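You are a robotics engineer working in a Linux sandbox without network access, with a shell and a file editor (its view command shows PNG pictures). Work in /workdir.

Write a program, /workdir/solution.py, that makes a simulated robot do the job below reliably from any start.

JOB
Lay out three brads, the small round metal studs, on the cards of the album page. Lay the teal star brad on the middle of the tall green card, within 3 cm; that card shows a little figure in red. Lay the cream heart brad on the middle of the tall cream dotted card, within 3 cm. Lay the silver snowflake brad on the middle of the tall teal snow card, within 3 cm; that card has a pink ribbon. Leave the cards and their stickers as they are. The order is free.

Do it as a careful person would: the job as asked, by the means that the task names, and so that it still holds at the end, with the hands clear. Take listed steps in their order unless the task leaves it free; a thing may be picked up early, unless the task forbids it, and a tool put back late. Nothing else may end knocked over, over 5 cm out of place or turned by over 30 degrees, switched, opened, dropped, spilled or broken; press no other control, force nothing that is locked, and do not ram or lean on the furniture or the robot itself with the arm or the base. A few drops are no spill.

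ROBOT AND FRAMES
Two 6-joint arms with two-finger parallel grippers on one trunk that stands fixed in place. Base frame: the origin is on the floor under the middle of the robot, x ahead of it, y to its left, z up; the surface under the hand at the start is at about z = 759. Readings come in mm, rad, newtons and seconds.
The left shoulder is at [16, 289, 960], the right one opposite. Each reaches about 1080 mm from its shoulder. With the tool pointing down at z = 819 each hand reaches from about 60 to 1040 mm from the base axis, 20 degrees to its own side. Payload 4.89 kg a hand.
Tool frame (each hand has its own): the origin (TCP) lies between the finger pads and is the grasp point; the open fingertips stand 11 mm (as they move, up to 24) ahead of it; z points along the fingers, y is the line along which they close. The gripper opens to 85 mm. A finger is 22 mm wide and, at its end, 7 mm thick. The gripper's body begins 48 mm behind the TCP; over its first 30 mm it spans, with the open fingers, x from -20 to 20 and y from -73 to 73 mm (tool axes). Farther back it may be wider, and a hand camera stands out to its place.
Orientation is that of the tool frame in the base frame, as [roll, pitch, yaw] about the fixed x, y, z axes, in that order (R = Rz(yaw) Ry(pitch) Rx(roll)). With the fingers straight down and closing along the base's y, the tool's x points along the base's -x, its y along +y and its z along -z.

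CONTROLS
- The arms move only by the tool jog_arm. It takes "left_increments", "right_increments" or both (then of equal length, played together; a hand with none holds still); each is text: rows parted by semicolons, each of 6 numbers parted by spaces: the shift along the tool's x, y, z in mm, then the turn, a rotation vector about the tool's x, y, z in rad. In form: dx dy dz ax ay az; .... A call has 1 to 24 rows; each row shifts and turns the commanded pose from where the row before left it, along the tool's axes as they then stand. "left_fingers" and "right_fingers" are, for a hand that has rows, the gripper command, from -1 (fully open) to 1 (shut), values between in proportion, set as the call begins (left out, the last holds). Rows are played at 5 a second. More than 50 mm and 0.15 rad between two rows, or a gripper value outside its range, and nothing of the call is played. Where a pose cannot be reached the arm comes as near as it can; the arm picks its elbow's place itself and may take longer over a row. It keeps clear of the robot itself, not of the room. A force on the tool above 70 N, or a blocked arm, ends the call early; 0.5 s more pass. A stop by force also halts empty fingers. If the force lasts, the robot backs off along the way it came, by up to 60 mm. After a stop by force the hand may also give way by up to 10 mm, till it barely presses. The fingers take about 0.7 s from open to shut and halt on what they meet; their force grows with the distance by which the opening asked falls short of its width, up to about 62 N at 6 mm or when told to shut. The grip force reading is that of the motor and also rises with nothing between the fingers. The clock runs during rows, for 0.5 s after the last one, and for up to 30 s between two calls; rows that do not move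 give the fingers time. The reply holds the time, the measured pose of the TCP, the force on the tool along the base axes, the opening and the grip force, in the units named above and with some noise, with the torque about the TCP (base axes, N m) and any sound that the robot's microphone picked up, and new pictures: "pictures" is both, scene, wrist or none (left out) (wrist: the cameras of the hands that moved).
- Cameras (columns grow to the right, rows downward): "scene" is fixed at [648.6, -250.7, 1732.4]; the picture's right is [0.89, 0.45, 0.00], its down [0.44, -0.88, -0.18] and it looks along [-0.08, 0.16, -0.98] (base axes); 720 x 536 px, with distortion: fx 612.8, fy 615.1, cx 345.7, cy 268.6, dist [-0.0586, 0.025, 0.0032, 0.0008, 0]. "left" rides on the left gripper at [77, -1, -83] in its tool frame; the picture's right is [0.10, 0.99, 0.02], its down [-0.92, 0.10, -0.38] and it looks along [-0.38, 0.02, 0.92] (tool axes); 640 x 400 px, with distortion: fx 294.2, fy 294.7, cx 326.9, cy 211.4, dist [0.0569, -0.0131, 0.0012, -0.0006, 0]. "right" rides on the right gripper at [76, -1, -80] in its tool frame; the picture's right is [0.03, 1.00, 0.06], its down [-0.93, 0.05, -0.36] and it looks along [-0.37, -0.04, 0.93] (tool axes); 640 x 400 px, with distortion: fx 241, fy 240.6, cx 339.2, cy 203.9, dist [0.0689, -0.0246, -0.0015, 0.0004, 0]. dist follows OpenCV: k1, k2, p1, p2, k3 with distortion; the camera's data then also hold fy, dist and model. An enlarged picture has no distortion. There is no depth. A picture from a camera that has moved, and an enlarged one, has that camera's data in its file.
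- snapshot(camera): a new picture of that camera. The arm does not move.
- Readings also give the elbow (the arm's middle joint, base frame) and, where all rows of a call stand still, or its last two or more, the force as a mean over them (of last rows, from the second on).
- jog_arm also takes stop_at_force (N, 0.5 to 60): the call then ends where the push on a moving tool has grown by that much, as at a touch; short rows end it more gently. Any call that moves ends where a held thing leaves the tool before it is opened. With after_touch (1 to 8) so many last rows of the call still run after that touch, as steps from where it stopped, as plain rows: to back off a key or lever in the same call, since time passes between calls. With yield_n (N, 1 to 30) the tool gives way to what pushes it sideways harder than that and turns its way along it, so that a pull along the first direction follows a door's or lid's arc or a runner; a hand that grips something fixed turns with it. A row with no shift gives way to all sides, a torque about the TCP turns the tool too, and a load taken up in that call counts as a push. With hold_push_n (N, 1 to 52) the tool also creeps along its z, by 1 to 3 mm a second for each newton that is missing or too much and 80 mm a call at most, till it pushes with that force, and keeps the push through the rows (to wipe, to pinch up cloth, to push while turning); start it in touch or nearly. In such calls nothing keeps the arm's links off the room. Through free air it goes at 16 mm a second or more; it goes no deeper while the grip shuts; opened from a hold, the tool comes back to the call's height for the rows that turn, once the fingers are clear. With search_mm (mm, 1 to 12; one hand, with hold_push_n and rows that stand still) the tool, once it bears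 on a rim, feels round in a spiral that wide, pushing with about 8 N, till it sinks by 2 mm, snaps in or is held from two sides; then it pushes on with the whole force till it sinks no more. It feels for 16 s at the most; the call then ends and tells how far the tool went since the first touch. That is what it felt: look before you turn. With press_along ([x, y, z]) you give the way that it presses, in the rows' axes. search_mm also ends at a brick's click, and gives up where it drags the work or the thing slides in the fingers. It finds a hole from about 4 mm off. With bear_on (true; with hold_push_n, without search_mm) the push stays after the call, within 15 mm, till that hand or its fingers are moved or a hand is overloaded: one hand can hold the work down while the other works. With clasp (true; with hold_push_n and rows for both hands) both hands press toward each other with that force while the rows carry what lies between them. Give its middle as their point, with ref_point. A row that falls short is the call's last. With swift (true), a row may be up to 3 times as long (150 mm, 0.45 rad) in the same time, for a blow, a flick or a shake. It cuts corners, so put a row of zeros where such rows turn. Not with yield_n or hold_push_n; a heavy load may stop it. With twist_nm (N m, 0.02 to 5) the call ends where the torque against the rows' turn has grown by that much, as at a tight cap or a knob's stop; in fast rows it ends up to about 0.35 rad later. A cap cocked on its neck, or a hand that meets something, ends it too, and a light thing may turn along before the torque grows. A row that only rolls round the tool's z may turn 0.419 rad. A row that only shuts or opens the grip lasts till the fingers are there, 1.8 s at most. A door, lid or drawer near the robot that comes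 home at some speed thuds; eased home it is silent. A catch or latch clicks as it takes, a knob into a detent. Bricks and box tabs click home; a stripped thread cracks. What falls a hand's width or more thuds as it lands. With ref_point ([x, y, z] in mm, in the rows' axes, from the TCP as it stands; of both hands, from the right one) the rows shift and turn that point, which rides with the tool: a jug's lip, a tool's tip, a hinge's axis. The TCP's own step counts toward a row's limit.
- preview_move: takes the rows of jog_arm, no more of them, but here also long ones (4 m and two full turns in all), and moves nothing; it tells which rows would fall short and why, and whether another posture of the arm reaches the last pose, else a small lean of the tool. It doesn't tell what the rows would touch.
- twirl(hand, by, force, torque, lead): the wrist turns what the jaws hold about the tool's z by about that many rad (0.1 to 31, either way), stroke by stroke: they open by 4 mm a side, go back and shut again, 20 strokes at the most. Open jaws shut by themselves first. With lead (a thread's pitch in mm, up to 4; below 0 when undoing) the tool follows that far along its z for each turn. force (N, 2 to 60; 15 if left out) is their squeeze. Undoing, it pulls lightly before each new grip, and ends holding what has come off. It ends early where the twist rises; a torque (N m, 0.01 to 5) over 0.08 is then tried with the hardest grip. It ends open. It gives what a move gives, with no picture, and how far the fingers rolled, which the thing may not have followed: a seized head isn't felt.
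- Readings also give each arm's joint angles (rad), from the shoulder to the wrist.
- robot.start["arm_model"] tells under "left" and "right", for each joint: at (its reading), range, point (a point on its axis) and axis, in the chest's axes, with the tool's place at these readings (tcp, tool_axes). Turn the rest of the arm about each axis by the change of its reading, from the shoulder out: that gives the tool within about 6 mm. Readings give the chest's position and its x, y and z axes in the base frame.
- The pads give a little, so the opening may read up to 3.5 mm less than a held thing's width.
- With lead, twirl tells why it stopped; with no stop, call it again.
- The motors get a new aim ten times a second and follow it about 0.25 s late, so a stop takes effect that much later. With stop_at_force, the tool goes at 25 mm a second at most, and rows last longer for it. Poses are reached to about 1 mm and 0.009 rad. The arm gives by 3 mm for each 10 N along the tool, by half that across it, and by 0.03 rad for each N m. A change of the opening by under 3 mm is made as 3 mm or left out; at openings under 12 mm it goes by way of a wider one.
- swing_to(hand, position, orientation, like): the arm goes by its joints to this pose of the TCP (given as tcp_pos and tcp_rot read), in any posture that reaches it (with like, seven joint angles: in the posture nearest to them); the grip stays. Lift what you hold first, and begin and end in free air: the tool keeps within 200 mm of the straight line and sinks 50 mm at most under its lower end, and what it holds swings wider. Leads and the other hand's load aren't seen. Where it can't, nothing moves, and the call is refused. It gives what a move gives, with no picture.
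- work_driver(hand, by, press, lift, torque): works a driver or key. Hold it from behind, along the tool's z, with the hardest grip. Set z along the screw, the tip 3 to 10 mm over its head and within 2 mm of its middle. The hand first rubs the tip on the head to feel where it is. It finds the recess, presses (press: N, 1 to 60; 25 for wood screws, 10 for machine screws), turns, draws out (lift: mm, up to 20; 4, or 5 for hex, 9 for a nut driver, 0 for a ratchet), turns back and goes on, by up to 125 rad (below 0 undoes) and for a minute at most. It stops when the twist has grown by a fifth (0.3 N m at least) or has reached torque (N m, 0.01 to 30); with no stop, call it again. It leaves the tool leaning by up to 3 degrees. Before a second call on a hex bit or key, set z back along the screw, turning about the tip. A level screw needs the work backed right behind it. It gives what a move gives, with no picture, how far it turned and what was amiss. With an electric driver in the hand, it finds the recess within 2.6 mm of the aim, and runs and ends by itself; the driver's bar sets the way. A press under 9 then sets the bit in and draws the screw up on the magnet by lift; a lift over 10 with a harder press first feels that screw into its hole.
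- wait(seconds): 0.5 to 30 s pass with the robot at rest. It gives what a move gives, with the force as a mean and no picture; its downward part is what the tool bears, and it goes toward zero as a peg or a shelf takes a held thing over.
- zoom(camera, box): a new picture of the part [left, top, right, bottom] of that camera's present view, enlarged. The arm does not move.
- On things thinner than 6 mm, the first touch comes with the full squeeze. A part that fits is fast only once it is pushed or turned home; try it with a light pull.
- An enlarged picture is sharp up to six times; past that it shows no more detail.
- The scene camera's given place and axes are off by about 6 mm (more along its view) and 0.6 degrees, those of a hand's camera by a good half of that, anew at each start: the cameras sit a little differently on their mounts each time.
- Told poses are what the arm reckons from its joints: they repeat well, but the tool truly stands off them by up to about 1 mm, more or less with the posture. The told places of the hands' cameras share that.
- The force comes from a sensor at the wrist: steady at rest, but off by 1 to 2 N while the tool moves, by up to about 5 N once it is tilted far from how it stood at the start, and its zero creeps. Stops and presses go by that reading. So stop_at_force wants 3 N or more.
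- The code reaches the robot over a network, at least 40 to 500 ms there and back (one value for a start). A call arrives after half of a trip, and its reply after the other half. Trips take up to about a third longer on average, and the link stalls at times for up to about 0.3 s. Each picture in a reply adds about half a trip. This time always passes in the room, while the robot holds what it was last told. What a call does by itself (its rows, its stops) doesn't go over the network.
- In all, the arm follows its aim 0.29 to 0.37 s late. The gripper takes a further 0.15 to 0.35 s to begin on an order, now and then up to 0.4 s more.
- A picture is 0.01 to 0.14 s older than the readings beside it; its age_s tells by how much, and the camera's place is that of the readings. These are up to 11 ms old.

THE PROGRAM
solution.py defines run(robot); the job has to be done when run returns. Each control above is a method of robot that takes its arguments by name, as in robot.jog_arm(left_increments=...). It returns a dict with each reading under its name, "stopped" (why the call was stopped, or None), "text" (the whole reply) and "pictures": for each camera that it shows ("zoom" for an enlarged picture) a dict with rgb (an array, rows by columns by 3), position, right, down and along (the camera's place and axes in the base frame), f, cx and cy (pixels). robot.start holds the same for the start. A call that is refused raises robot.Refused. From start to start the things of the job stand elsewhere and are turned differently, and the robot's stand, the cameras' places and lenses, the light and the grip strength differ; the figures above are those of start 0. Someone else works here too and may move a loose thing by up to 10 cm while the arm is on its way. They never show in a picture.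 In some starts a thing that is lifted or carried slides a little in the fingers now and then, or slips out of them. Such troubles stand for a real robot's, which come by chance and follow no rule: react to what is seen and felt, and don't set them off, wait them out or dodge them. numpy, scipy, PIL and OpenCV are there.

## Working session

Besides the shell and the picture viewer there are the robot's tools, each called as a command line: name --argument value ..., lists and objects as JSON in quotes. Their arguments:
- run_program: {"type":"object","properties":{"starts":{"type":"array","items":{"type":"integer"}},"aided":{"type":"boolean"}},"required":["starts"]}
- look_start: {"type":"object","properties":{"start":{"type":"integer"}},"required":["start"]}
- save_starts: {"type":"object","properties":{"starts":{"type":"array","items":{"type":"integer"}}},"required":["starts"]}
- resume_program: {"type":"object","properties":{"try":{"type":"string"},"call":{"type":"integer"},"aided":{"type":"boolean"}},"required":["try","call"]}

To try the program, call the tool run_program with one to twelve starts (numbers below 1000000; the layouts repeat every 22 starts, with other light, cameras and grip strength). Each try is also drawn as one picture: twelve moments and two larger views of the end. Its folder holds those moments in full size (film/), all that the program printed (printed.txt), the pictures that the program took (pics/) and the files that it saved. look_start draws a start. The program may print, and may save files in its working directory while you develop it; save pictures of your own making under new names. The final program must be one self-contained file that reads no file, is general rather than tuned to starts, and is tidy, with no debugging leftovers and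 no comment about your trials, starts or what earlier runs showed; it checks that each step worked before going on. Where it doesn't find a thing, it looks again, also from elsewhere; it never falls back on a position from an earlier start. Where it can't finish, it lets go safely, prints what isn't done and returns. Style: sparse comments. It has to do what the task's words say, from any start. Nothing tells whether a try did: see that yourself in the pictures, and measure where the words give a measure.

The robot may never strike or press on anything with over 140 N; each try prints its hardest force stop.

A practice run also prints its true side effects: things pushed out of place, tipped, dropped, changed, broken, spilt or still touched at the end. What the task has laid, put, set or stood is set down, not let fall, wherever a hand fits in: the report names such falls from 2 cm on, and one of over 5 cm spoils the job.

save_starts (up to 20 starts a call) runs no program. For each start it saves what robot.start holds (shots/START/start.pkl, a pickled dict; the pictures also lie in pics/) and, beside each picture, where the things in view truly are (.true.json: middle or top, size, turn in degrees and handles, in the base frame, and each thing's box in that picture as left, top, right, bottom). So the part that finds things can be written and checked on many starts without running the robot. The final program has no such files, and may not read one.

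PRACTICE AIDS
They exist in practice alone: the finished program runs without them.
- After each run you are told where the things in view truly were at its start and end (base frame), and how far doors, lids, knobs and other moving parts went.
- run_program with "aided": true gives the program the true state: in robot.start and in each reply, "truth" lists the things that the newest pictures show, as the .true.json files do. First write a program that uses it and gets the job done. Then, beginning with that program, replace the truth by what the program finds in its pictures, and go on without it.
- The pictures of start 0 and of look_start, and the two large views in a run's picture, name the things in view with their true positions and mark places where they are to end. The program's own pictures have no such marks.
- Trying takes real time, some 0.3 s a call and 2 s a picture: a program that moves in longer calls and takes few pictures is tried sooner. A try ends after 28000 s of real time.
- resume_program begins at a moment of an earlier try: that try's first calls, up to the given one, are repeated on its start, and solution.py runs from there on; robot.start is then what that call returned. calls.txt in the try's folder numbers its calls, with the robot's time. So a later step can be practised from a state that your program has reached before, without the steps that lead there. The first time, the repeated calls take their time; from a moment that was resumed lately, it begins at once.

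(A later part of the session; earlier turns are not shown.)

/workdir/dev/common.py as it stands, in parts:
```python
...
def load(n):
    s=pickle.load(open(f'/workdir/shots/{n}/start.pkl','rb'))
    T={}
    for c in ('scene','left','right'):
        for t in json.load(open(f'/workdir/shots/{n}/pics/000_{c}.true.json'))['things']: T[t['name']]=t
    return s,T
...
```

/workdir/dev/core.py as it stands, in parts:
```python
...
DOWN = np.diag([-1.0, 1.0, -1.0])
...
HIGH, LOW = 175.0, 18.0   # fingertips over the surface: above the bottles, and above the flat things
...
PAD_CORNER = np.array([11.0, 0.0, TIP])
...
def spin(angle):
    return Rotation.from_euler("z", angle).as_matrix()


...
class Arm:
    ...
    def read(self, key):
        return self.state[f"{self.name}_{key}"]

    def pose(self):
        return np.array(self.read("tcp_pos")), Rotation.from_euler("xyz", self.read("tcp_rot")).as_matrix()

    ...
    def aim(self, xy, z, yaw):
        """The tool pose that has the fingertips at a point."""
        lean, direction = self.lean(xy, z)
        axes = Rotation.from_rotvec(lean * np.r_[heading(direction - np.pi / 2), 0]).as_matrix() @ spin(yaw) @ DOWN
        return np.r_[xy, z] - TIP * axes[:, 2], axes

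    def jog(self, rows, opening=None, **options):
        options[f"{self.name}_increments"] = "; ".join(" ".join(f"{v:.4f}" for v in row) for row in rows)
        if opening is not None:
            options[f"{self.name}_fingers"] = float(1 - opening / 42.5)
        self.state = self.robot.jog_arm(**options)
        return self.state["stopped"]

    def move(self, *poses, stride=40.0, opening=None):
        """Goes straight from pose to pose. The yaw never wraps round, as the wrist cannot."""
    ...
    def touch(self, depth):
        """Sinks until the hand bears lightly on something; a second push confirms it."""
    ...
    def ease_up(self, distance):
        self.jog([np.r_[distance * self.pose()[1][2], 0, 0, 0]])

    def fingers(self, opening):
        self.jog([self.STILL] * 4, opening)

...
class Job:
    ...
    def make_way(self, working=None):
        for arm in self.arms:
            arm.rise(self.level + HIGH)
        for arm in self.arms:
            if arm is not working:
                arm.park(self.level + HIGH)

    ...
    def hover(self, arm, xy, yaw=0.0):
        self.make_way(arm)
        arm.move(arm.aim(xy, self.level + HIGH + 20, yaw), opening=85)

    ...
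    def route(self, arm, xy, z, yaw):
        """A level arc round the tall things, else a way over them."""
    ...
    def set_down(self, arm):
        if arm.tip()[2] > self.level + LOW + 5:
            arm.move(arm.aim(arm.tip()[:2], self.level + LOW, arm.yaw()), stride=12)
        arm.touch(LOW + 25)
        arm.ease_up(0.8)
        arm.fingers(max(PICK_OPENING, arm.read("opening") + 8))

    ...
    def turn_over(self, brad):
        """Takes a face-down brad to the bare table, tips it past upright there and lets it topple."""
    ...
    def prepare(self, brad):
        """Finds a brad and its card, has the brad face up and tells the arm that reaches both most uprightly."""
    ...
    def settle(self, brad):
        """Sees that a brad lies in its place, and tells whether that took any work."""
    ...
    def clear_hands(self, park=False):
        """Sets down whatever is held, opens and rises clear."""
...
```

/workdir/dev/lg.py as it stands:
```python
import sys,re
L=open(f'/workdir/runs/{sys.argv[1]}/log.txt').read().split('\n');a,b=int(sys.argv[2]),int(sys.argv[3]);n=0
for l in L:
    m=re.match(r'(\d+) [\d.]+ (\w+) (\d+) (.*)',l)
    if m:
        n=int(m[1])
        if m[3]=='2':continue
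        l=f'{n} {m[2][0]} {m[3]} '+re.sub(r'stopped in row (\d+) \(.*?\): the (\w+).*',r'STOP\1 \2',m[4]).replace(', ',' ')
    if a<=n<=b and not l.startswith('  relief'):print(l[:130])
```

```bash
cd /workdir && grep -n -B7 -A2 "brad *$" runs/017_start10/log.txt | grep -v "yaw\|grip\|prong\|card" | cut -c1-135 | head -60
```

```text
23-19 35.2 left 24 [644.6, -8.6, 823.6] [3.137, 0.003, -2.265] [0.4, -0.6, 0.5] 27.2 0.0 
24-20 36.1 left 1 [644.9, -8.4, 823.7] [3.138, 0.003, -2.265] [0.4, -0.9, 0.3] 27.2 0.1 
25-   TRUTH teal star brad [617.0, 61.0, 755.0] 72.0 0
26-21 41.6 left 24 [644.3, -8.2, 776.1] [3.138, 0.003, -2.265] [-0.2, -0.3, 0.7] 27.2 0.0 
27-22 42.8 left 19 [644.4, -8.2, 776.1] [3.138, 0.002, -2.265] [-0.7, -0.3, 1.0] 27.2 0.1 stopped in row 3 (left hand): the force on th
28:  brads 23 left teal star brad
29-  brads 24 left teal star brad | heart 0.89 [604.   24.8] err [-2.   3.8]
30-25 45.2 left 6 [644.8, -8.7, 950.9] [3.138, 0.003, -2.265] [0.1, -0.5, -0.6] 27.2 0.1 
--
130-107 182.4 right 13 [593.9, 22.6, 1112.5] [-3.138, 0.197, -3.14] [0.8, 0.5, -1.3] 84.8 0.0 
131-109 183.6 right 2 [594.6, 56.7, 1112.4] [-3.14, 0.204, 3.14] [0.5, -0.2, -0.2] 84.8 0.1 
132-111 184.8 right 2 [593.2, 91.8, 1112.6] [3.138, 0.197, 3.14] [0.5, 0.0, -0.5] 84.8 0.1 
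133-  relief 755.3 2607 129.8007755913037
136-114 188.9 right 14 [640.2, 17.7, 951.2] [3.14, -0.004, 1.575] [0.7, 0.3, -0.6] 26.8 0.1 
137:  brads 115 right silver snowflake brad
138:  brads 116 right silver snowflake brad
139-117 192.9 right 14 [318.5, -317.6, 1032.7] [-3.138, 0.002, 3.14] [0.8, 0.0, -0.5] 26.8 0.1 
140-  brads 118 scene None | snowflake 0.83 [601.6 -45. ] err [ -3.4 -12. ]
```

View /workdir/runs/017_start10/film.png

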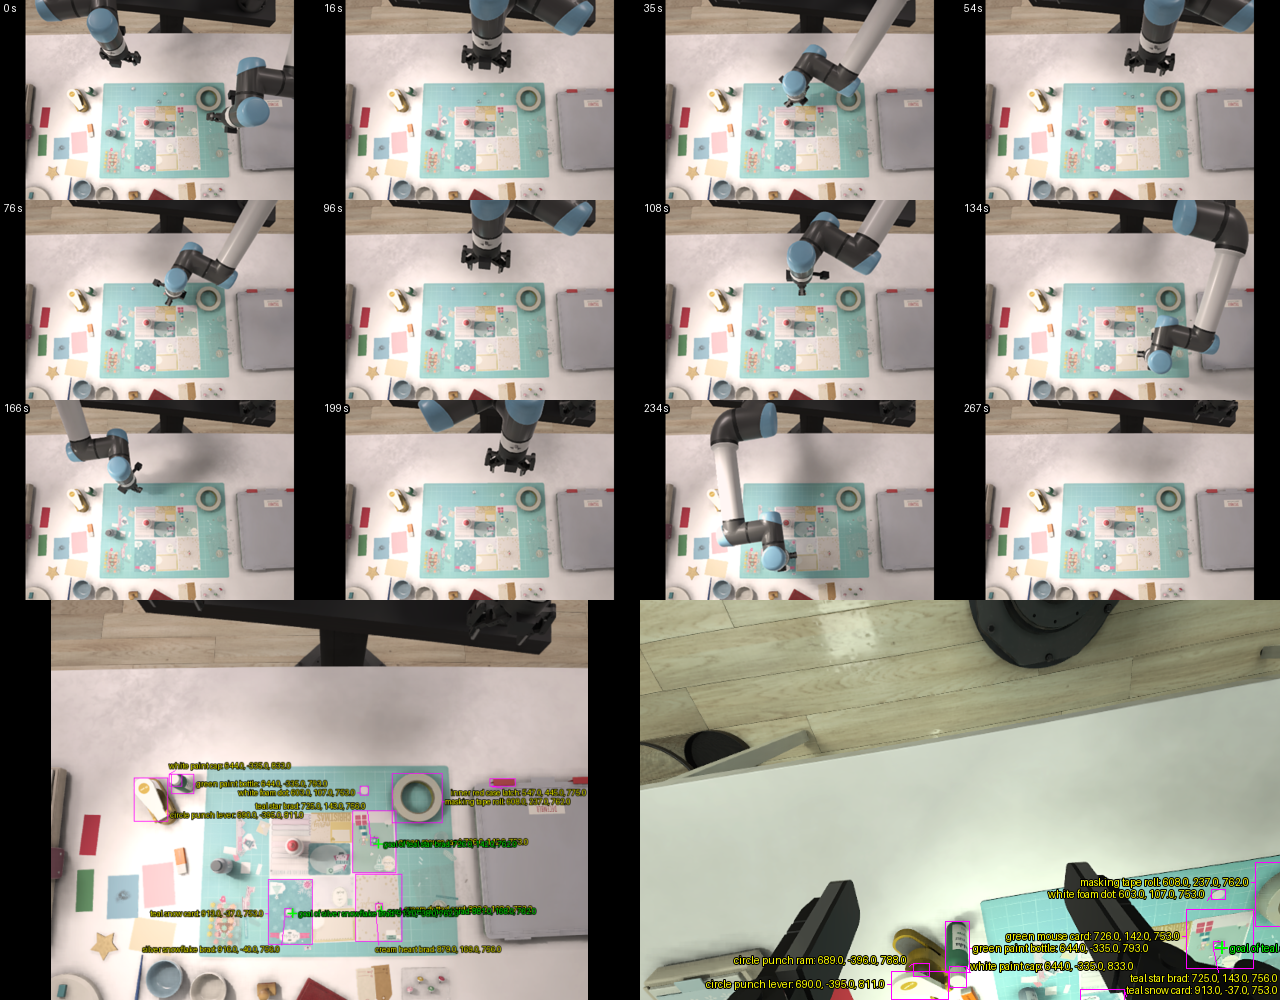

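```bash
cd /workdir && cat dev/x2.py; cat runs/013_start21/printed.txt | cut -c1-160; grep -n "TRUTH silver\|TRUTH teal star\|TRUTH cream heart" runs/009_start6/log.txt | head -20; grep -n "held thing" runs/009_start6/log.txt | cut -c1-120
```

```text
def run(robot):
    j=Job(robot)
    def T(tag,b):
        r=robot.snapshot(camera='scene');t=_R['truth'][b.name]
        print(tag,b.name.split()[1],t['centre'],t['tilt'],[v['now'] for k,v in _R['truth'].items() if k.startswith(b.name+' ')])
    for b,arm in zip(j.brads,(0,1,1)):
        j.prepare(b);j.nearest_arm=lambda xy:j.arms[arm]
        for k in range(7):
            up=_R['truth'][b.name]['tilt']<90
            if up and k>=4:break
            try:
                fd=j.face_down
                if up:
                    j.prepare(b);j.face_down=b
                    try: j.turn_over(b)
                    finally: j.face_down=fd
                else:
                    if b in j.places:
                        try: j.measure(j.arms[arm],b);print('taken for face up')
                        except Trouble as t: assert j.face_down in j.places or print('back not seen') is None
                    j.prepare(b)
            except Trouble as t: print('TROUBLE',t);j.clear_hands()
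            j.make_way();T('after',b)
TROUBLE stopped in row 19 (left hand): the held thing left the tool; the commanded pose is now the measured one
after star [548.0, -30.0, 771.0] 0 [90.0, 90.0]
TROUBLE the fingers missed the teal star brad
left hand: stopped in row 3 (left hand): the held thing left the tool; the commanded pose is now the measured one
after star [547.0, -33.0, 771.0] 0 [90.6, 92.9]
TROUBLE the fingers missed the teal star brad
left hand: stopped in row 3 (left hand): the held thing left the tool; the commanded pose is now the measured one
after star [546.0, -36.0, 771.0] 0 [92.4, 92.9]
TROUBLE the fingers missed the teal star brad
after star [541.0, -46.0, 771.0] 0 [92.4, 95.0]
TROUBLE stopped in row 7 (right hand): the held thing left the tool; the commanded pose is now the measured one
after heart [541.0, 48.0, 772.0] 6 [90.0, 90.0]
TROUBLE stopped in row 9 (right hand): the held thing left the tool; the commanded pose is now the measured one
after heart [528.0, 67.0, 771.0] 180 [90.0, 90.0]
TROUBLE the fingers missed the face-down brad
right hand: stopped in row 3 (right hand): the held thing left the tool; the commanded pose is now the measured one
after heart [529.0, 68.0, 771.0] 180 [88.4, 91.9]
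TROUBLE the face-down brad is not where it was
after heart [529.0, 68.0, 771.0] 180 [88.4, 91.9]
after heart [473.0, 61.0, 771.0] 2 [88.4, 91.9]
after snowflake [485.0, -8.0, 771.0] 180 [90.0, 93.8]
back not seen
TROUBLE the face-down brad is not where it was
after snowflake [485.0, -8.0, 771.0] 180 [90.0, 93.8]
TROUBLE the face-down brad is not where it was
after snowflake [485.0, -8.0, 771.0] 180 [90.0, 93.8]
TROUBLE the face-down brad is not where it was
after snowflake [485.0, -8.0, 771.0] 180 [90.0, 93.8]
TROUBLE the face-down brad is not where it was
after snowflake [485.0, -8.0, 771.0] 180 [90.0, 93.8]
TROUBLE the face-down brad is not where it was
after snowflake [485.0, -8.0, 771.0] 180 [90.0, 93.8]
TROUBLE the face-down brad is not where it was
after snowflake [485.0, -8.0, 771.0] 180 [90.0, 93.8]
29:   TRUTH teal star brad [598.0, -209.0, 799.0] 67.0 0
32:   TRUTH teal star brad [740.0, 34.0, 798.0] 2.0 1
34:   TRUTH teal star brad [740.0, 34.0, 774.0] 2.0 1
64:   TRUTH cream heart brad [616.0, -104.0, 798.0] -52.0 0
67:   TRUTH cream heart brad [893.0, 31.0, 798.0] -12.0 4
69:   TRUTH cream heart brad [893.0, 31.0, 774.0] -12.0 4
73:   TRUTH cream heart brad [893.0, 31.0, 774.0] -12.0 0
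99:   TRUTH silver snowflake brad [615.0, -162.0, 798.0] -9.0 0
102:   TRUTH silver snowflake brad [605.0, -110.0, 773.0] 82.0 180
103:86 162.1 right 24 [638.3, -89.7, 819.3] [3.14, 0.0, 2.976] [0.4, -0.5, -0.7] 0.0 39.5 stopped in row 5 (right hand):
```

```bash
cd /workdir && cat > dev/x5.py <<'E'


def run(robot):
    j=Job(robot)
    def T(tag,b):
        j.make_way();robot.snapshot(camera='scene');t=_R['truth'][b.name]
        print(tag,b.name.split()[1],t['centre'],t['tilt'],robot.n);return t
    for i,off in enumerate((None,(-100,-100),(0,-100))):
        b=j.brads[i];fd=j.face_down
        for k in range(4):
            try:
                j.prepare(b);j.face_down=b;j.turn_over(b)
            except Trouble as t: print('(setup',str(t)[:60]);j.clear_hands()
            j.face_down=fd;t=T('(flipped',b)
            if t['tilt']>90:break
        if off:
            try:
                a=j.arms[0];xy=np.array(t['centre'][:2]);yaw=(np.radians(t['yaw'])+np.pi/2)%np.pi-np.pi/2
                j.hover(a,xy);a.move(a.aim(xy,j.level+18,yaw),opening=27);a.touch(40);a.fingers(12);a.ease_up(18)
                g=np.array(_R['truth']['green mouse card']['centre'][:2])+off
                a.move(*j.route(a,g,j.level+18,1.0));j.set_down(a)
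            except Trouble as e: print('(setup',str(e)[:60])
            j.clear_hands();t=T('(put',b)
        j.places[b]=np.array(t['centre'][:2])+[25,20];j.places.pop(fd,None)
        j.settle(b);T('RESULT',b)
E
cat dev/core.py dev/x5.py dev/tail.py > solution.py
```

```text
(no output)
```

run_program --starts '[1,3]' --aided true

```text
start 1: the program ran to its end; ended at 1504 s after 817 calls; force stops 0; side effects: none; picture: runs/018_start1/film.png
truly, at the start (base frame, mm): teal star brad middle [583.0, -78.0, 756.0], turned 69.0 degrees; green mouse card middle [729.0, 142.0, 754.0], turned -89.0 degrees; cream heart brad middle [561.0, 81.0, 756.0], turned 92.0 degrees; cream dotted card middle [885.0, 153.0, 754.0], turned -89.0 degrees; silver snowflake brad middle [574.0, -166.0, 756.0], turned -33.0 degrees; teal snow card middle [896.0, -55.0, 754.0], turned -89.0 degrees; white paint cap middle [644.0, -294.0, 833.0], turned -89.0 degrees; circle punch lever middle [614.0, -392.0, 811.0], turned to -15.0 degrees (shut -15.0, open 1.0); green paint bottle middle [644.0, -294.0, 794.0], turned -89.0 degrees; masking tape roll middle [622.0, 249.0, 763.0], turned -89.0 degrees; circle punch ram middle [614.0, -393.0, 789.0], slid to -13.6 (shut -14.0, open 2.0); small frosted pot middle [720.0, 304.0, 766.0], turned -89.0 degrees; yellow circle punch middle [615.0, -391.0, 778.0], turned -45.0 degrees; tiny holly cutout middle [725.0, 273.0, 754.0], turned -89.0 degrees; tiny holly cutout middle [726.0, 361.0, 752.0], turned -89.0 degrees; gingham paper scrap middle [761.0, 328.0, 754.0], turned -89.0 degrees
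truly, at the end (base frame, mm): teal star brad middle [514.0, 47.0, 754.0], turned 38.0 degrees; green mouse card middle [729.0, 142.0, 754.0], turned -89.0 degrees; cream heart brad middle [889.0, 157.0, 757.0], turned 173.0 degrees; cream dotted card middle [885.0, 153.0, 754.0], turned -89.0 degrees; silver snowflake brad middle [495.0, 42.0, 754.0], turned -172.0 degrees; teal snow card middle [896.0, -55.0, 754.0], turned -89.0 degrees; circle punch lever middle [614.0, -392.0, 811.0], turned to -15.0 degrees (shut -15.0, open 1.0); white paint cap middle [644.0, -294.0, 833.0], turned -89.0 degrees; circle punch ram middle [614.0, -393.0, 789.0], slid to -13.6 (shut -14.0, open 2.0); inner red case latch middle [581.0, 461.0, 776.0], turned to -0.0 degrees (shut 0.0, open 80.0); green paint bottle middle [644.0, -294.0, 794.0], turned -89.0 degrees; yellow circle punch middle [615.0, -391.0, 778.0], turned -45.0 degrees; masking tape roll middle [622.0, 249.0, 763.0], turned -89.0 degrees; silver snowflake brad long prong middle [489.0, 41.0, 756.0], turned to 90.1 degrees (shut 0.0, open 90.0); silver snowflake brad short prong middle [501.0, 43.0, 756.0], turned to 90.1 degrees (shut 0.0, open 90.0); teal star brad long prong middle [519.0, 51.0, 756.0], turned to 90.0 degrees (shut 0.0, open 90.0)
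truly, parts that move: circle punch lever turns from -15 (shut) to 1 (open) degrees: -15 at the start, -15 to -15 on the way, -15 at the end; circle punch ram slides from -14 (shut) to 2 (open) mm: -13.6 at the start, -13.6 to -13.6 on the way, -13.6 at the end; inner red case latch turns from 0 (shut) to 80 (open) degrees: -0 at the start, -0 to -0 on the way, -0 at the end; cream heart brad long prong turns from 0 (shut) to 90 (open) degrees: 90 at the start, 90 to 90.3 on the way, 90.3 at the end; cream heart brad short prong turns from 0 (shut) to 90 (open) degrees: 90 at the start, 90 to 90.3 on the way, 90.3 at the end; silver snowflake brad long prong turns from 0 (shut) to 90 (open) degrees: 90 at the start, 90 to 90.1 on the way, 90.1 at the end; teal star brad long prong turns from 0 (shut) to 90 (open) degrees: 90 at the start, 90 to 90 on the way, 90 at the end; teal star brad short prong turns from 0 (shut) to 90 (open) degrees: 90 at the start, 90 to 95 on the way, 95 at the end
(flipped star [488.0, 14.0, 754.0] 180 41
teal star brad: the teal star brad lies face down
teal star brad: the teal star brad lies face down
teal star brad: the teal star brad lies face down
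teal star brad: the teal star brad lies face down
teal star brad: the teal star brad lies face down
teal star brad: the fingers missed the teal star brad
teal star brad: the teal star brad lies face down
teal star brad: the teal star brad lies face down
teal star brad: the teal star brad lies face down
RESULT star [471.0, 38.0, 754.0] 180 365
(flipped heart [479.0, 92.0, 754.0] 180 400
(put heart [630.0, 42.0, 756.0] 180 414
cream heart brad: the cream heart brad lies face down
cream heart brad: the cream heart brad lies face down
RESULT heart [889.0, 157.0, 757.0] 0 529
(flipped snowflake [479.0, 12.0, 754.0] 180 562
(put snowflake [729.0, 43.0, 757.0] 180 576
silver snowflake brad: the silver snowflake brad lies face down
silver snowflake brad: the silver snowflake brad lies face down
silver snowflake brad: the silver snowflake brad lies face down
silver snowflake brad: the silver snowflake brad lies face down
silver snowflake brad: the face-down brad has moved
silver snowflake brad: the face-down brad has moved
silver snowflake brad: the face-down brad has moved
silver snowflake brad: the face-down brad has moved
silver snowflake brad: the face-down brad has moved
silver snowflake brad: the face-down brad has moved
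RESULT snowflake [495.0, 42.0, 754.0] 180 817

start 3: the program ran to its end; ended at 2386 s after 1183 calls; force stops 0; side effects: none; picture: runs/018_start3/film.png
truly, at the start (base frame, mm): teal star brad middle [569.0, -39.0, 766.0], turned -130.0 degrees; green mouse card middle [677.0, 116.0, 763.0], turned -89.0 degrees; cream heart brad middle [586.0, -177.0, 766.0], turned 123.0 degrees; cream dotted card middle [833.0, 126.0, 763.0], turned -89.0 degrees; silver snowflake brad middle [501.0, -37.0, 766.0], turned 136.0 degrees; teal snow card middle [843.0, -82.0, 763.0], turned -89.0 degrees; white paint cap middle [598.0, -354.0, 843.0], turned -98.0 degrees; small frosted pot middle [669.0, 278.0, 776.0], turned -89.0 degrees; masking tape roll middle [570.0, 223.0, 772.0], turned -89.0 degrees; red tip cap middle [694.0, -71.0, 886.0], turned -89.0 degrees; dark grey cap middle [739.0, -241.0, 845.0], turned -89.0 degrees; tiny holly cutout middle [674.0, 247.0, 763.0], turned -89.0 degrees; green paint bottle middle [598.0, -354.0, 803.0], turned -98.0 degrees; frosted snowflake middle [621.0, -165.0, 763.0], turned -89.0 degrees; zigzag border cutout middle [657.0, -209.0, 764.0], turned -89.0 degrees; gingham paper scrap middle [711.0, 301.0, 763.0], turned -89.0 degrees
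truly, at the end (base frame, mm): teal star brad middle [429.0, -7.0, 764.0], turned 1.0 degrees; green mouse card middle [677.0, 116.0, 763.0], turned -89.0 degrees; cream heart brad middle [837.0, 124.0, 766.0], turned 178.0 degrees; cream dotted card middle [833.0, 126.0, 763.0], turned -89.0 degrees; silver snowflake brad middle [416.0, 15.0, 763.0], turned 22.0 degrees; teal snow card middle [843.0, -82.0, 763.0], turned -89.0 degrees; circle punch lever middle [521.0, -410.0, 821.0], turned to -15.0 degrees (shut -15.0, open 1.0); circle punch ram middle [521.0, -412.0, 798.0], slid to -13.6 (shut -14.0, open 2.0); yellow circle punch middle [521.0, -410.0, 787.0], turned -5.0 degrees; white paint cap middle [598.0, -354.0, 843.0], turned -98.0 degrees; inner red case latch middle [525.0, 432.0, 786.0], turned to -0.0 degrees (shut 0.0, open 80.0); green paint bottle middle [598.0, -354.0, 803.0], turned -98.0 degrees; masking tape roll middle [570.0, 223.0, 772.0], turned -89.0 degrees; silver snowflake brad long prong middle [421.0, 17.0, 766.0], turned to 90.1 degrees (shut 0.0, open 90.0); silver snowflake brad short prong middle [411.0, 13.0, 766.0], turned to 95.0 degrees (shut 0.0, open 90.0); white foam dot middle [551.0, 95.0, 764.0], turned -89.0 degrees
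truly, parts that move: circle punch lever turns from -15 (shut) to 1 (open) degrees: -15 at the start, -15 to -15 on the way, -15 at the end; inner red case latch turns from 0 (shut) to 80 (open) degrees: -0 at the start, -0 to -0 on the way, -0 at the end; silver snowflake brad short prong turns from 0 (shut) to 90 (open) degrees: 90 at the start, 90 to 95 on the way, 95 at the end; silver snowflake brad long prong turns from 0 (shut) to 90 (open) degrees: 90 at the start, 90 to 90.1 on the way, 90.1 at the end; teal star brad short prong turns from 0 (shut) to 90 (open) degrees: 90 at the start, 90 to 95 on the way, 95 at the end; teal star brad long prong turns from 0 (shut) to 90 (open) degrees: 90 at the start, 90 to 95 on the way, 95 at the end; cream heart brad long prong turns from 0 (shut) to 90 (open) degrees: 90 at the start, 90 to 91.1 on the way, 91.1 at the end; cream heart brad short prong turns from 0 (shut) to 90 (open) degrees: 90 at the start, 90 to 90.6 on the way, 90.6 at the end
(flipped star [440.0, 2.0, 763.0] 180 39
teal star brad: the teal star brad lies face down
teal star brad: the teal star brad is not where it was
teal star brad: the teal star brad is not where it was
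teal star brad: the teal star brad is not where it was
teal star brad: the teal star brad is not where it was
teal star brad: the teal star brad is not where it was
teal star brad: the teal star brad is not where it was
teal star brad: the teal star brad is not where it was
teal star brad: the teal star brad is not where it was
teal star brad: the teal star brad is not where it was
RESULT star [425.0, 23.0, 763.0] 180 323
(setup the cream heart brad has moved
(flipped heart [544.0, -130.0, 766.0] 0 344
(flipped heart [392.0, 5.0, 763.0] 180 376
(put heart [392.0, 4.0, 763.0] 180 390
cream heart brad: the cream heart brad lies face down
cream heart brad: the face-down brad has moved
cream heart brad: the cream heart brad lies face down
cream heart brad: the cream heart brad lies face down
cream heart brad: the fingers missed the face-down brad
cream heart brad: the cream heart brad lies face down
cream heart brad: the cream heart brad lies face down
RESULT heart [837.0, 124.0, 766.0] 0 655
(flipped snowflake [426.0, -23.0, 763.0] 180 688
(put snowflake [677.0, 15.0, 766.0] 180 702
silver snowflake brad: the silver snowflake brad lies face down
silver snowflake brad: the silver snowflake brad lies face down
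silver snowflake brad: the silver snowflake brad lies face down
silver snowflake brad: the silver snowflake brad lies face down
silver snowflake brad: the face-down brad has moved
silver snowflake brad: the silver snowflake brad lies face down
silver snowflake brad: the silver snowflake brad lies face down
silver snowflake brad: the silver snowflake brad lies face down
silver snowflake brad: the silver snowflake brad is not where it was
silver snowflake brad: the fingers missed the face-down brad
RESULT snowflake [416.0, 15.0, 763.0] 180 1183
```

```bash
cd /workdir && python dev/lg.py 018_start1 58 84 | cut -c1-125; echo; grep "TRUTH teal star" runs/018_start1/log.txt | cut -c24-70 | tr '\n' ';' | cut -c1-1500
```

```text
58 l 14 [487.5 13.5 952.0] [3.14 -0.002 -1.571] [0.8 -0.5 0.5] 26.4 0.1 
  brads 59 left face-down brad | brad 0.86 [487.8  14.4] 
60 l 24 [487.6 13.4 952.4] [-3.14 -0.002 1.695] [0.0 -0.6 1.2] 26.4 0.0 
  brads 62 left face-down brad | brad 0.82 [489.4  13.2] 
  prong [488.6  13.8] 165 ERR [ 0.6 -0.2] 1
  yaw -0.26 room 35 lean 0.00
  grip 165 shift 0
63 l 17 [489.3 14.8 795.3] [3.141 0.0 2.876] [0.2 -0.8 0.4] 26.4 0.1 
64 l 21 [489.5 14.5 775.5] [3.141 0.0 2.876] [-0.3 -1.2 1.0] 26.4 0.1 STOP12 force
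65 l 11 [489.5 14.5 775.5] [3.141 0.0 2.876] [-0.2 -1.3 1.0] 26.4 0.2 STOP3 force
  brads 66 left face-down brad | brad 0.89 [493.4  12.2] 
67 l 4 [489.5 14.5 775.9] [3.141 0.0 2.876] [-0.7 -0.1 3.5] 17.5 35.2 
   TRUTH teal star brad [488.0, 15.0, 772.0] 164.0 179
68 l 4 [489.1 14.7 793.4] [3.141 0.0 2.876] [0.4 -0.3 -0.2] 17.5 34.5 
  route n 3 room 35 top 18 mid [485.  40. 794.]
   TRUTH teal star brad [484.0, 48.0, 771.0] -91.0 179
69 l 17 [484.1 48.9 793.2] [-3.138 -0.002 -1.569] [-0.3 -1.0 -0.1] 17.5 34.9 
   TRUTH teal star brad [484.0, 48.0, 754.0] -91.0 179
70 l 21 [484.5 48.8 775.9] [-3.138 -0.002 -1.571] [0.5 -0.2 1.1] 17.5 34.5 STOP11 force
71 l 12 [484.4 48.9 775.9] [-3.14 -0.002 -1.571] [0.7 -0.3 1.1] 17.5 34.6 STOP2 force
72 l 1 [483.9 48.7 777.1] [-3.14 -0.002 -1.571] [0.2 -0.6 0.6] 17.5 34.7 
73 l 4 [484.0 48.7 777.1] [-3.14 -0.002 -1.571] [0.3 -0.6 0.7] 27.1 0.0 
74 l 8 [484.2 42.8 788.6] [3.141 0.702 -1.567] [0.2 -1.4 1.8] 27.1 0.0 
75 l 12 [484.4 42.6 776.8] [3.141 0.703 -1.567] [0.5 -1.5 2.8] 27.1 0.0 STOP8 force
76 l 6 [484.4 42.6 776.8] [3.141 0.703 -1.567] [0.7 -1.5 2.9] 27.1 0.1 STOP3 force
77 l 1 [484.4 42.7 778.0] [3.141 0.702 -1.567] [0.6 -1.6 2.0] 27.1 0.0 
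78 l 4 [484.4 42.6 778.0] [3.141 0.702 -1.567] [0.6 -1.4 2.1] 17.5 33.8 
   TRUTH teal star brad [484.0, 50.0, 775.0] 98.0 82
79 l 18 [484.0 74.5 777.4] [3.14 -1.0 -1.573] [-0.1 -0.4 -1.6] 17.5 34.3 
   TRUTH teal star brad [461.0, 53.0, 754.0] 114.0 180
80 l 7 [483.6 194.9 777.7] [3.14 -1.0 -1.573] [-0.2 -0.8 -1.1] 42.0 0.0 
81 l 11 [484.4 120.3 950.3] [-3.14 0.002 -1.567] [1.0 -1.0 0.2] 42.0 0.0 
82 l 14 [593.7 13.8 1111.9] [-3.136 0.201 -3.14] [0.9 -0.7 0.3] 85.2 0.1 

 [584.0, -78.0, 773.0] 69.0 1; [498.0, 32.0, 774.0] -71.0 1; [484.0, 49.0, 774.0] -92.0 1; [484.0, 49.0, 754.0] -92.0 1; [484.0, 47.0, 777.0] 112.0 98; [488.0, 14.0, 754.0] 164.0 180; [488.0, 15.0, 772.0] 164.0 179; [484.0, 48.0, 771.0] -91.0 179; [484.0, 48.0, 754.0] -91.0 179; [484.0, 50.0, 775.0] 98.0 82; [461.0, 53.0, 754.0] 114.0 180; [461.0, 53.0, 771.0] 115.0 180; [484.0, 49.0, 771.0] -90.0 179; [483.0, 50.0, 754.0] -90.0 180; [484.0, 51.0, 773.0] 85.0 82; [488.0, 45.0, 754.0] 18.0 180; [488.0, 46.0, 771.0] 18.0 180; [484.0, 48.0, 771.0] 87.0 180; [484.0, 48.0, 754.0] 87.0 180; [484.0, 50.0, 776.0] -64.0 82; [466.0, 53.0, 754.0] -126.0 180; [466.0, 54.0, 771.0] -126.0 180; [483.0, 49.0, 771.0] -92.0 179; [484.0, 48.0, 754.0] -92.0 179; [484.0, 51.0, 775.0] 106.0 82; [465.0, 53.0, 754.0] 113.0 180; [464.0, 52.0, 772.0] 113.0 177; [483.0, 51.0, 771.0] -91.0 177; [483.0, 51.0, 754.0] -91.0 177; [484.0, 58.0, 754.0] -115.0 180; [484.0, 58.0, 770.0] -115.0 180; [484.0, 48.0, 771.0] -85.0 179; [484.0, 48.0, 754.0] -85.0 179; [484.0, 51.0, 774.0] 48.0 82; [494.0, 49.0, 754.0] 17.0 180; [494.0, 49.0, 771.0] 17.0 180; [483.0, 49.0, 771.0] 87.0 180; [484.0, 48.0, 754.0] 87.0 180; [484.0, 52.0, 774.0] -64.0 82; [455.0, 97.0, 754.0] -66.0 180; [455.0, 97.0, 771.0] -67.0 180; [483.0, 49.0, 771.0] 88.0 180; [483.0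, 48.0, 754.0] 88.0 180; [484.0, 51.0, 774.0] -73.0 83; [471.0, 38.0, 754.0] -83.0 180; [469.0, 35.0, 754.0] -84.0 180; [465.0, 34.0, 754.0] -83.0 180; [465.0, 34.0, 771.0]
```

```bash
cd /workdir && cat > dev/x6.py <<'E'


def run(robot):
    j=Job(robot);j.make_way();lv=752.0;j.level=lv;xy=np.array([470.,30])
    for a in j.arms:
        yaw=a.side*np.pi/2
        def tilted(tilt,h):
            axes=Rotation.from_euler("x",-a.side*tilt).as_matrix()@spin(yaw)@DOWN
            return np.r_[xy,lv+h]-axes@PAD_CORNER,axes
        j.hover(a,xy,yaw);a.move(tilted(0,60),opening=17)
        for t in (0,-0.8,-0.95,-1.1,1.1,1.25,1.4):
            try:
                a.move(tilted(t,15 if t==0 else 45));a.touch(60);p,R=a.pose()
                print(a.name,t,'corner',np.round((p+R@PAD_CORNER)[2]-lv,1),np.round((p+R@(PAD_CORNER*[-1,1,1]))[2]-lv,1),a.read('wrist_force'),a.read('ft_torque'),a.read('joint angles')[3:])
                if t in(-1.1,1.4): robot.snapshot(camera='scene')
                a.move(tilted(t,55))
            except Trouble as e: print(t,e);a.ease_up(30)
        a.move(tilted(0,HIGH));j.make_way()
E
cat dev/core.py dev/x6.py dev/tail.py > solution.py; python - <<'E'
import pickle,glob,numpy as np
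from scipy.spatial.transform import Rotation as R
P=[]
for f in glob.glob('/workdir/shots/*/start.pkl'):
    s=pickle.load(open(f,'rb'))
    for h in('left','right'):
        A=R.from_euler('xyz',s[h+'_tcp_rot']).as_matrix();p=s['pictures'][h]
        P.append(np.r_[A.T@(np.array(p['position'])-s[h+'_tcp_pos']),A.T@p['along']])
P=np.array(P);print(P.min(0).round(2),P.max(0).round(2))
E
```

```text
[ 7.484e+01 -6.300e+00 -8.680e+01 -5.100e-01 -6.000e-02  8.600e-01] [ 8.557e+01  6.410e+00 -7.930e+01 -3.500e-01  7.000e-02  9.400e-01]
```

run_program --starts '[1]' --aided true

```text
start 1: the program ran to its end; ended at 145 s after 67 calls; force stops 0; side effects: none; picture: runs/019_start1/film.png
truly, at the start (base frame, mm): teal star brad middle [583.0, -78.0, 756.0], turned 69.0 degrees; green mouse card middle [729.0, 142.0, 754.0], turned -89.0 degrees; cream heart brad middle [561.0, 81.0, 756.0], turned 92.0 degrees; cream dotted card middle [885.0, 153.0, 754.0], turned -89.0 degrees; silver snowflake brad middle [574.0, -166.0, 756.0], turned -33.0 degrees; teal snow card middle [896.0, -55.0, 754.0], turned -89.0 degrees; white paint cap middle [644.0, -294.0, 833.0], turned -89.0 degrees; circle punch lever middle [614.0, -392.0, 811.0], turned to -15.0 degrees (shut -15.0, open 1.0); green paint bottle middle [644.0, -294.0, 794.0], turned -89.0 degrees; masking tape roll middle [622.0, 249.0, 763.0], turned -89.0 degrees; circle punch ram middle [614.0, -393.0, 789.0], slid to -13.6 (shut -14.0, open 2.0); small frosted pot middle [720.0, 304.0, 766.0], turned -89.0 degrees; yellow circle punch middle [615.0, -391.0, 778.0], turned -45.0 degrees; tiny holly cutout middle [725.0, 273.0, 754.0], turned -89.0 degrees; tiny holly cutout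 middle [726.0, 361.0, 752.0], turned -89.0 degrees; gingham paper scrap middle [761.0, 328.0, 754.0], turned -89.0 degrees
truly, at the end (base frame, mm): teal star brad middle [583.0, -78.0, 756.0], turned 69.0 degrees; green mouse card middle [729.0, 142.0, 754.0], turned -89.0 degrees; cream heart brad middle [561.0, 81.0, 756.0], turned 92.0 degrees; cream dotted card middle [885.0, 153.0, 754.0], turned -89.0 degrees; silver snowflake brad middle [574.0, -166.0, 756.0], turned -33.0 degrees; teal snow card middle [896.0, -55.0, 754.0], turned -89.0 degrees; circle punch lever middle [614.0, -392.0, 811.0], turned to -15.0 degrees (shut -15.0, open 1.0); white paint cap middle [644.0, -294.0, 833.0], turned -89.0 degrees; inner red case latch middle [581.0, 461.0, 776.0], turned to -0.0 degrees (shut 0.0, open 80.0); green paint bottle middle [644.0, -294.0, 794.0], turned -89.0 degrees; yellow circle punch middle [615.0, -391.0, 778.0], turned -45.0 degrees; masking tape roll middle [622.0, 249.0, 763.0], turned -89.0 degrees; white foam dot middle [603.0, 120.0, 754.0], turned -89.0 degrees
truly, parts that move: circle punch lever turns from -15 (shut) to 1 (open) degrees: -15 at the start, -15 to -15 on the way, -15 at the end; circle punch ram slides from -14 (shut) to 2 (open) mm: -13.6 at the start, -13.6 to -13.6 on the way, -13.6 at the end; inner red case latch turns from 0 (shut) to 80 (open) degrees: -0 at the start, -0 to -0 on the way, -0 at the end
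left 0 corner 0.4 0.4 [-0.2, -1.4, 1.3] [0.21, -0.03, 0.01] [1.99, 2.498, 1.567, 2.072]
left -0.8 corner 0.3 16.1 [0.3, -2.0, 3.6] [-0.03, 0.04, 0.06] [1.45, 1.644, 2.121, 2.51]
left -0.95 corner 0.1 18.0 [0.1, -1.4, 4.3] [-0.26, -0.01, 0.04] [1.333, 1.447, 2.185, 2.615]
left -1.1 corner 17.6 37.1 [-0.1, -2.6, 2.8] [-0.14, -0.01, 0.02] [1.203, 1.222, 2.234, 2.724]
left 1.1 corner 19.5 -0.1 [0.6, -0.7, 0.1] [-0.12, 0.08, -0.05] [2.321, 3.152, 0.475, 1.646]
left 1.25 corner 25.9 5.0 [-0.4, -1.3, -0.9] [-0.08, 0.03, 0.08] [2.32, 3.196, 0.326, 1.6]
left 1.4 corner 44.4 22.8 [-0.7, -0.8, -0.9] [-0.14, 0.04, 0.13] [2.314, 3.074, 0.173, 1.45]
right 0 corner 0.5 0.5 [-0.5, 0.0, 1.2] [0.02, -0.04, 0.01] [1.857, 2.429, 1.569, 2.164]
right -0.8 corner 0.0 15.8 [-2.0, -2.1, -0.6] [0.02, -0.19, 0.22] [1.251, 1.517, 2.082, 2.564]
right -0.95 corner -0.2 17.8 [-2.5, -2.7, -0.4] [0.02, -0.22, 0.26] [1.101, 1.299, 2.145, 2.662]
right -1.1 corner 17.5 37.1 [-2.7, -3.0, -1.0] [0.04, -0.16, 0.33] [0.944, 1.059, 2.19, 2.766]
right 1.1 corner 19.6 0.0 [3.0, 2.1, 3.2] [-0.33, 0.23, 0.42] [2.227, 3.414, 0.503, 1.948]
right 1.25 corner 47.7 26.7 [3.3, 1.5, 1.4] [-0.23, 0.18, 0.48] [2.217, 3.531, 0.346, 2.004]
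1.4 stopped in row 3 (right hand): the arm was blocked (forearm on something outside); the commanded pose is now the measured one
```

```bash
cd /workdir && cat > dev/x7.py <<'E'


def run(robot):
    j=Job(robot);j.make_way();lv=752.3;j.level=lv;a=j.arms[0];b=j.brads[0];xy=np.array([460.,80]);yaw=np.pi/2
    def T():
        robot.snapshot(camera='left');return _R['truth'][b.name]
    def tilted(tilt,h,al=0):
        axes=Rotation.from_euler("x",-a.side*tilt).as_matrix()@spin(yaw)@DOWN
        return np.r_[xy+[0,al],lv+h]-axes@PAD_CORNER,axes
    j.hover(a,np.array([583.,-78]),0)
    todo=[('small',23),('wide',45),('move',45)]*4
    for it in range(24):
        if not todo:break
        try:
            t=T();p=np.array(t['centre'][:2]);y=np.radians(t['yaw']+60)%np.pi-np.radians(60);down=t['tilt']>90
            a.move(a.aim(p,lv+40,y),a.aim(p,lv+14,y),opening=27);a.touch(30);a.fingers(12);a.ease_up(14);a.move(a.aim(xy,lv+12,yaw));j.set_down(a)
            a.move(tilted(0,8),tilted(-.85,8));a.touch(20);a.fingers(12)
            a.move(tilted(-.85,24),tilted(1.1,24),stride=8);a.touch(12);h=T()
            v,o=todo.pop(0) if down else ('wide',45)
            if v=='move': a.ease_up(1.5);a.move(tilted(1.1,21.5,-40));a.jog([np.r_[a.pose()[1].T@[0,40,0],0,0,0]]*3,o)
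            else: a.fingers(o)
            a.ease_up(30);a.move(tilted(0,90));e=T()
            print(v if down else '  up',h['centre'],h['tilt'],'->',e['centre'][:2],e['tilt'],[v['now'] for k,v in _R['truth'].items() if k.startswith(b.name+' ')],[k[15:20] for k,v in _R['truth'].items() if 0])
        except Trouble as e: print('TROUBLE',str(e)[:60]);j.clear_hands()
    j.clear_hands()
E
cat dev/core.py dev/x7.py dev/tail.py > solution.py
```

```text
(no output)
```

run_program --starts '[1]' --aided true

```text
start 1: the program ran to its end; ended at 874 s after 497 calls; force stops 0; side effects: none; picture: runs/020_start1/film.png
truly, at the start (base frame, mm): teal star brad middle [583.0, -78.0, 756.0], turned 69.0 degrees; green mouse card middle [729.0, 142.0, 754.0], turned -89.0 degrees; cream heart brad middle [561.0, 81.0, 756.0], turned 92.0 degrees; cream dotted card middle [885.0, 153.0, 754.0], turned -89.0 degrees; silver snowflake brad middle [574.0, -166.0, 756.0], turned -33.0 degrees; teal snow card middle [896.0, -55.0, 754.0], turned -89.0 degrees; white paint cap middle [644.0, -294.0, 833.0], turned -89.0 degrees; circle punch lever middle [614.0, -392.0, 811.0], turned to -15.0 degrees (shut -15.0, open 1.0); green paint bottle middle [644.0, -294.0, 794.0], turned -89.0 degrees; masking tape roll middle [622.0, 249.0, 763.0], turned -89.0 degrees; circle punch ram middle [614.0, -393.0, 789.0], slid to -13.6 (shut -14.0, open 2.0); small frosted pot middle [720.0, 304.0, 766.0], turned -89.0 degrees; yellow circle punch middle [615.0, -391.0, 778.0], turned -45.0 degrees; tiny holly cutout middle [725.0, 273.0, 754.0], turned -89.0 degrees; tiny holly cutout middle [726.0, 361.0, 752.0], turned -89.0 degrees; gingham paper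 scrap middle [761.0, 328.0, 754.0], turned -89.0 degrees
truly, at the end (base frame, mm): teal star brad middle [457.0, 79.0, 754.0], turned -103.0 degrees; green mouse card middle [729.0, 142.0, 754.0], turned -89.0 degrees; cream heart brad middle [561.0, 81.0, 756.0], turned 92.0 degrees; cream dotted card middle [885.0, 153.0, 754.0], turned -89.0 degrees; silver snowflake brad middle [574.0, -166.0, 756.0], turned -33.0 degrees; teal snow card middle [896.0, -55.0, 754.0], turned -89.0 degrees; white foam dot middle [603.0, 120.0, 754.0], turned -89.0 degrees; masking tape roll middle [622.0, 249.0, 763.0], turned -89.0 degrees; gold christmas card middle [697.0, 39.0, 754.0], turned -89.0 degrees; red tip cap middle [747.0, -45.0, 876.0], turned -89.0 degrees; white glue bottle middle [747.0, -45.0, 817.0], turned -89.0 degrees; tiny paper heart middle [760.0, 138.0, 754.0], turned -89.0 degrees; frosted snowflake middle [675.0, -139.0, 754.0], turned -89.0 degrees; white list card middle [739.0, -57.0, 754.0], turned -89.0 degrees; winter tree sticker middle [778.0, 66.0, 755.0], turned -89.0 degrees; teal craft mat middle [771.0, 33.0, 752.0], turned -89.0 degrees
truly, parts that move: circle punch lever turns from -15 (shut) to 1 (open) degrees: -15 at the start, -15 to -15 on the way, -15 at the end; circle punch ram slides from -14 (shut) to 2 (open) mm: -13.6 at the start, -13.6 to -13.6 on the way, -13.6 at the end; inner red case latch turns from 0 (shut) to 80 (open) degrees: -0 at the start, -0 to -0 on the way, -0 at the end; cream heart brad long prong turns from 0 (shut) to 90 (open) degrees: 90 at the start, 90 to 90 on the way, 90 at the end; teal star brad short prong turns from 0 (shut) to 90 (open) degrees: 90.1 at the start, 90.1 to 90.1 on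 the way, 90.1 at the end; teal star brad long prong turns from 0 (shut) to 90 (open) degrees: 90.1 at the start, 90.1 to 90.3 on the way, 90.3 at the end
  up [633.0, -51.0, 756.0] 0 -> [633.0, -51.0] 0 [] []
  up [460.0, 81.0, 769.0] 112 -> [461.0, 89.0] 180 [90.1, 90.1] []
small [460.0, 82.0, 770.0] 68 -> [459.0, 68.0] 180 [90.1, 90.1] []
wide [460.0, 82.0, 771.0] 68 -> [457.0, 94.0] 0 [90.1, 90.1] []
  up [460.0, 82.0, 772.0] 112 -> [455.0, 99.0] 180 [90.1, 90.2] []
move [460.0, 82.0, 771.0] 69 -> [463.0, 87.0] 0 [90.1, 90.2] []
  up [460.0, 82.0, 770.0] 112 -> [460.0, 98.0] 180 [90.1, 90.2] []
small [460.0, 81.0, 770.0] 69 -> [460.0, 63.0] 180 [90.1, 90.2] []
wide [460.0, 82.0, 771.0] 68 -> [459.0, 103.0] 0 [90.1, 90.2] []
  up [459.0, 83.0, 771.0] 112 -> [462.0, 93.0] 180 [90.1, 90.2] []
move [460.0, 81.0, 770.0] 68 -> [468.0, 62.0] 0 [90.1, 90.2] []
  up [460.0, 82.0, 771.0] 111 -> [460.0, 88.0] 180 [90.1, 90.2] []
small [460.0, 82.0, 771.0] 69 -> [461.0, 86.0] 0 [90.1, 90.2] []
  up [460.0, 82.0, 770.0] 112 -> [460.0, 99.0] 180 [90.1, 90.2] []
wide [460.0, 82.0, 772.0] 68 -> [473.0, 103.0] 180 [90.1, 90.2] []
move [457.0, 108.0, 754.0] 180 -> [457.0, 108.0] 180 [90.1, 90.2] []
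small [460.0, 82.0, 771.0] 68 -> [458.0, 80.0] 0 [90.1, 90.2] []
  up [460.0, 82.0, 770.0] 112 -> [459.0, 96.0] 180 [90.1, 90.3] []
wide [459.0, 82.0, 771.0] 68 -> [464.0, 93.0] 0 [90.1, 90.3] []
  up [460.0, 82.0, 771.0] 111 -> [462.0, 100.0] 180 [90.1, 90.3] []
move [459.0, 82.0, 771.0] 68 -> [457.0, 79.0] 0 [90.1, 90.3] []
```

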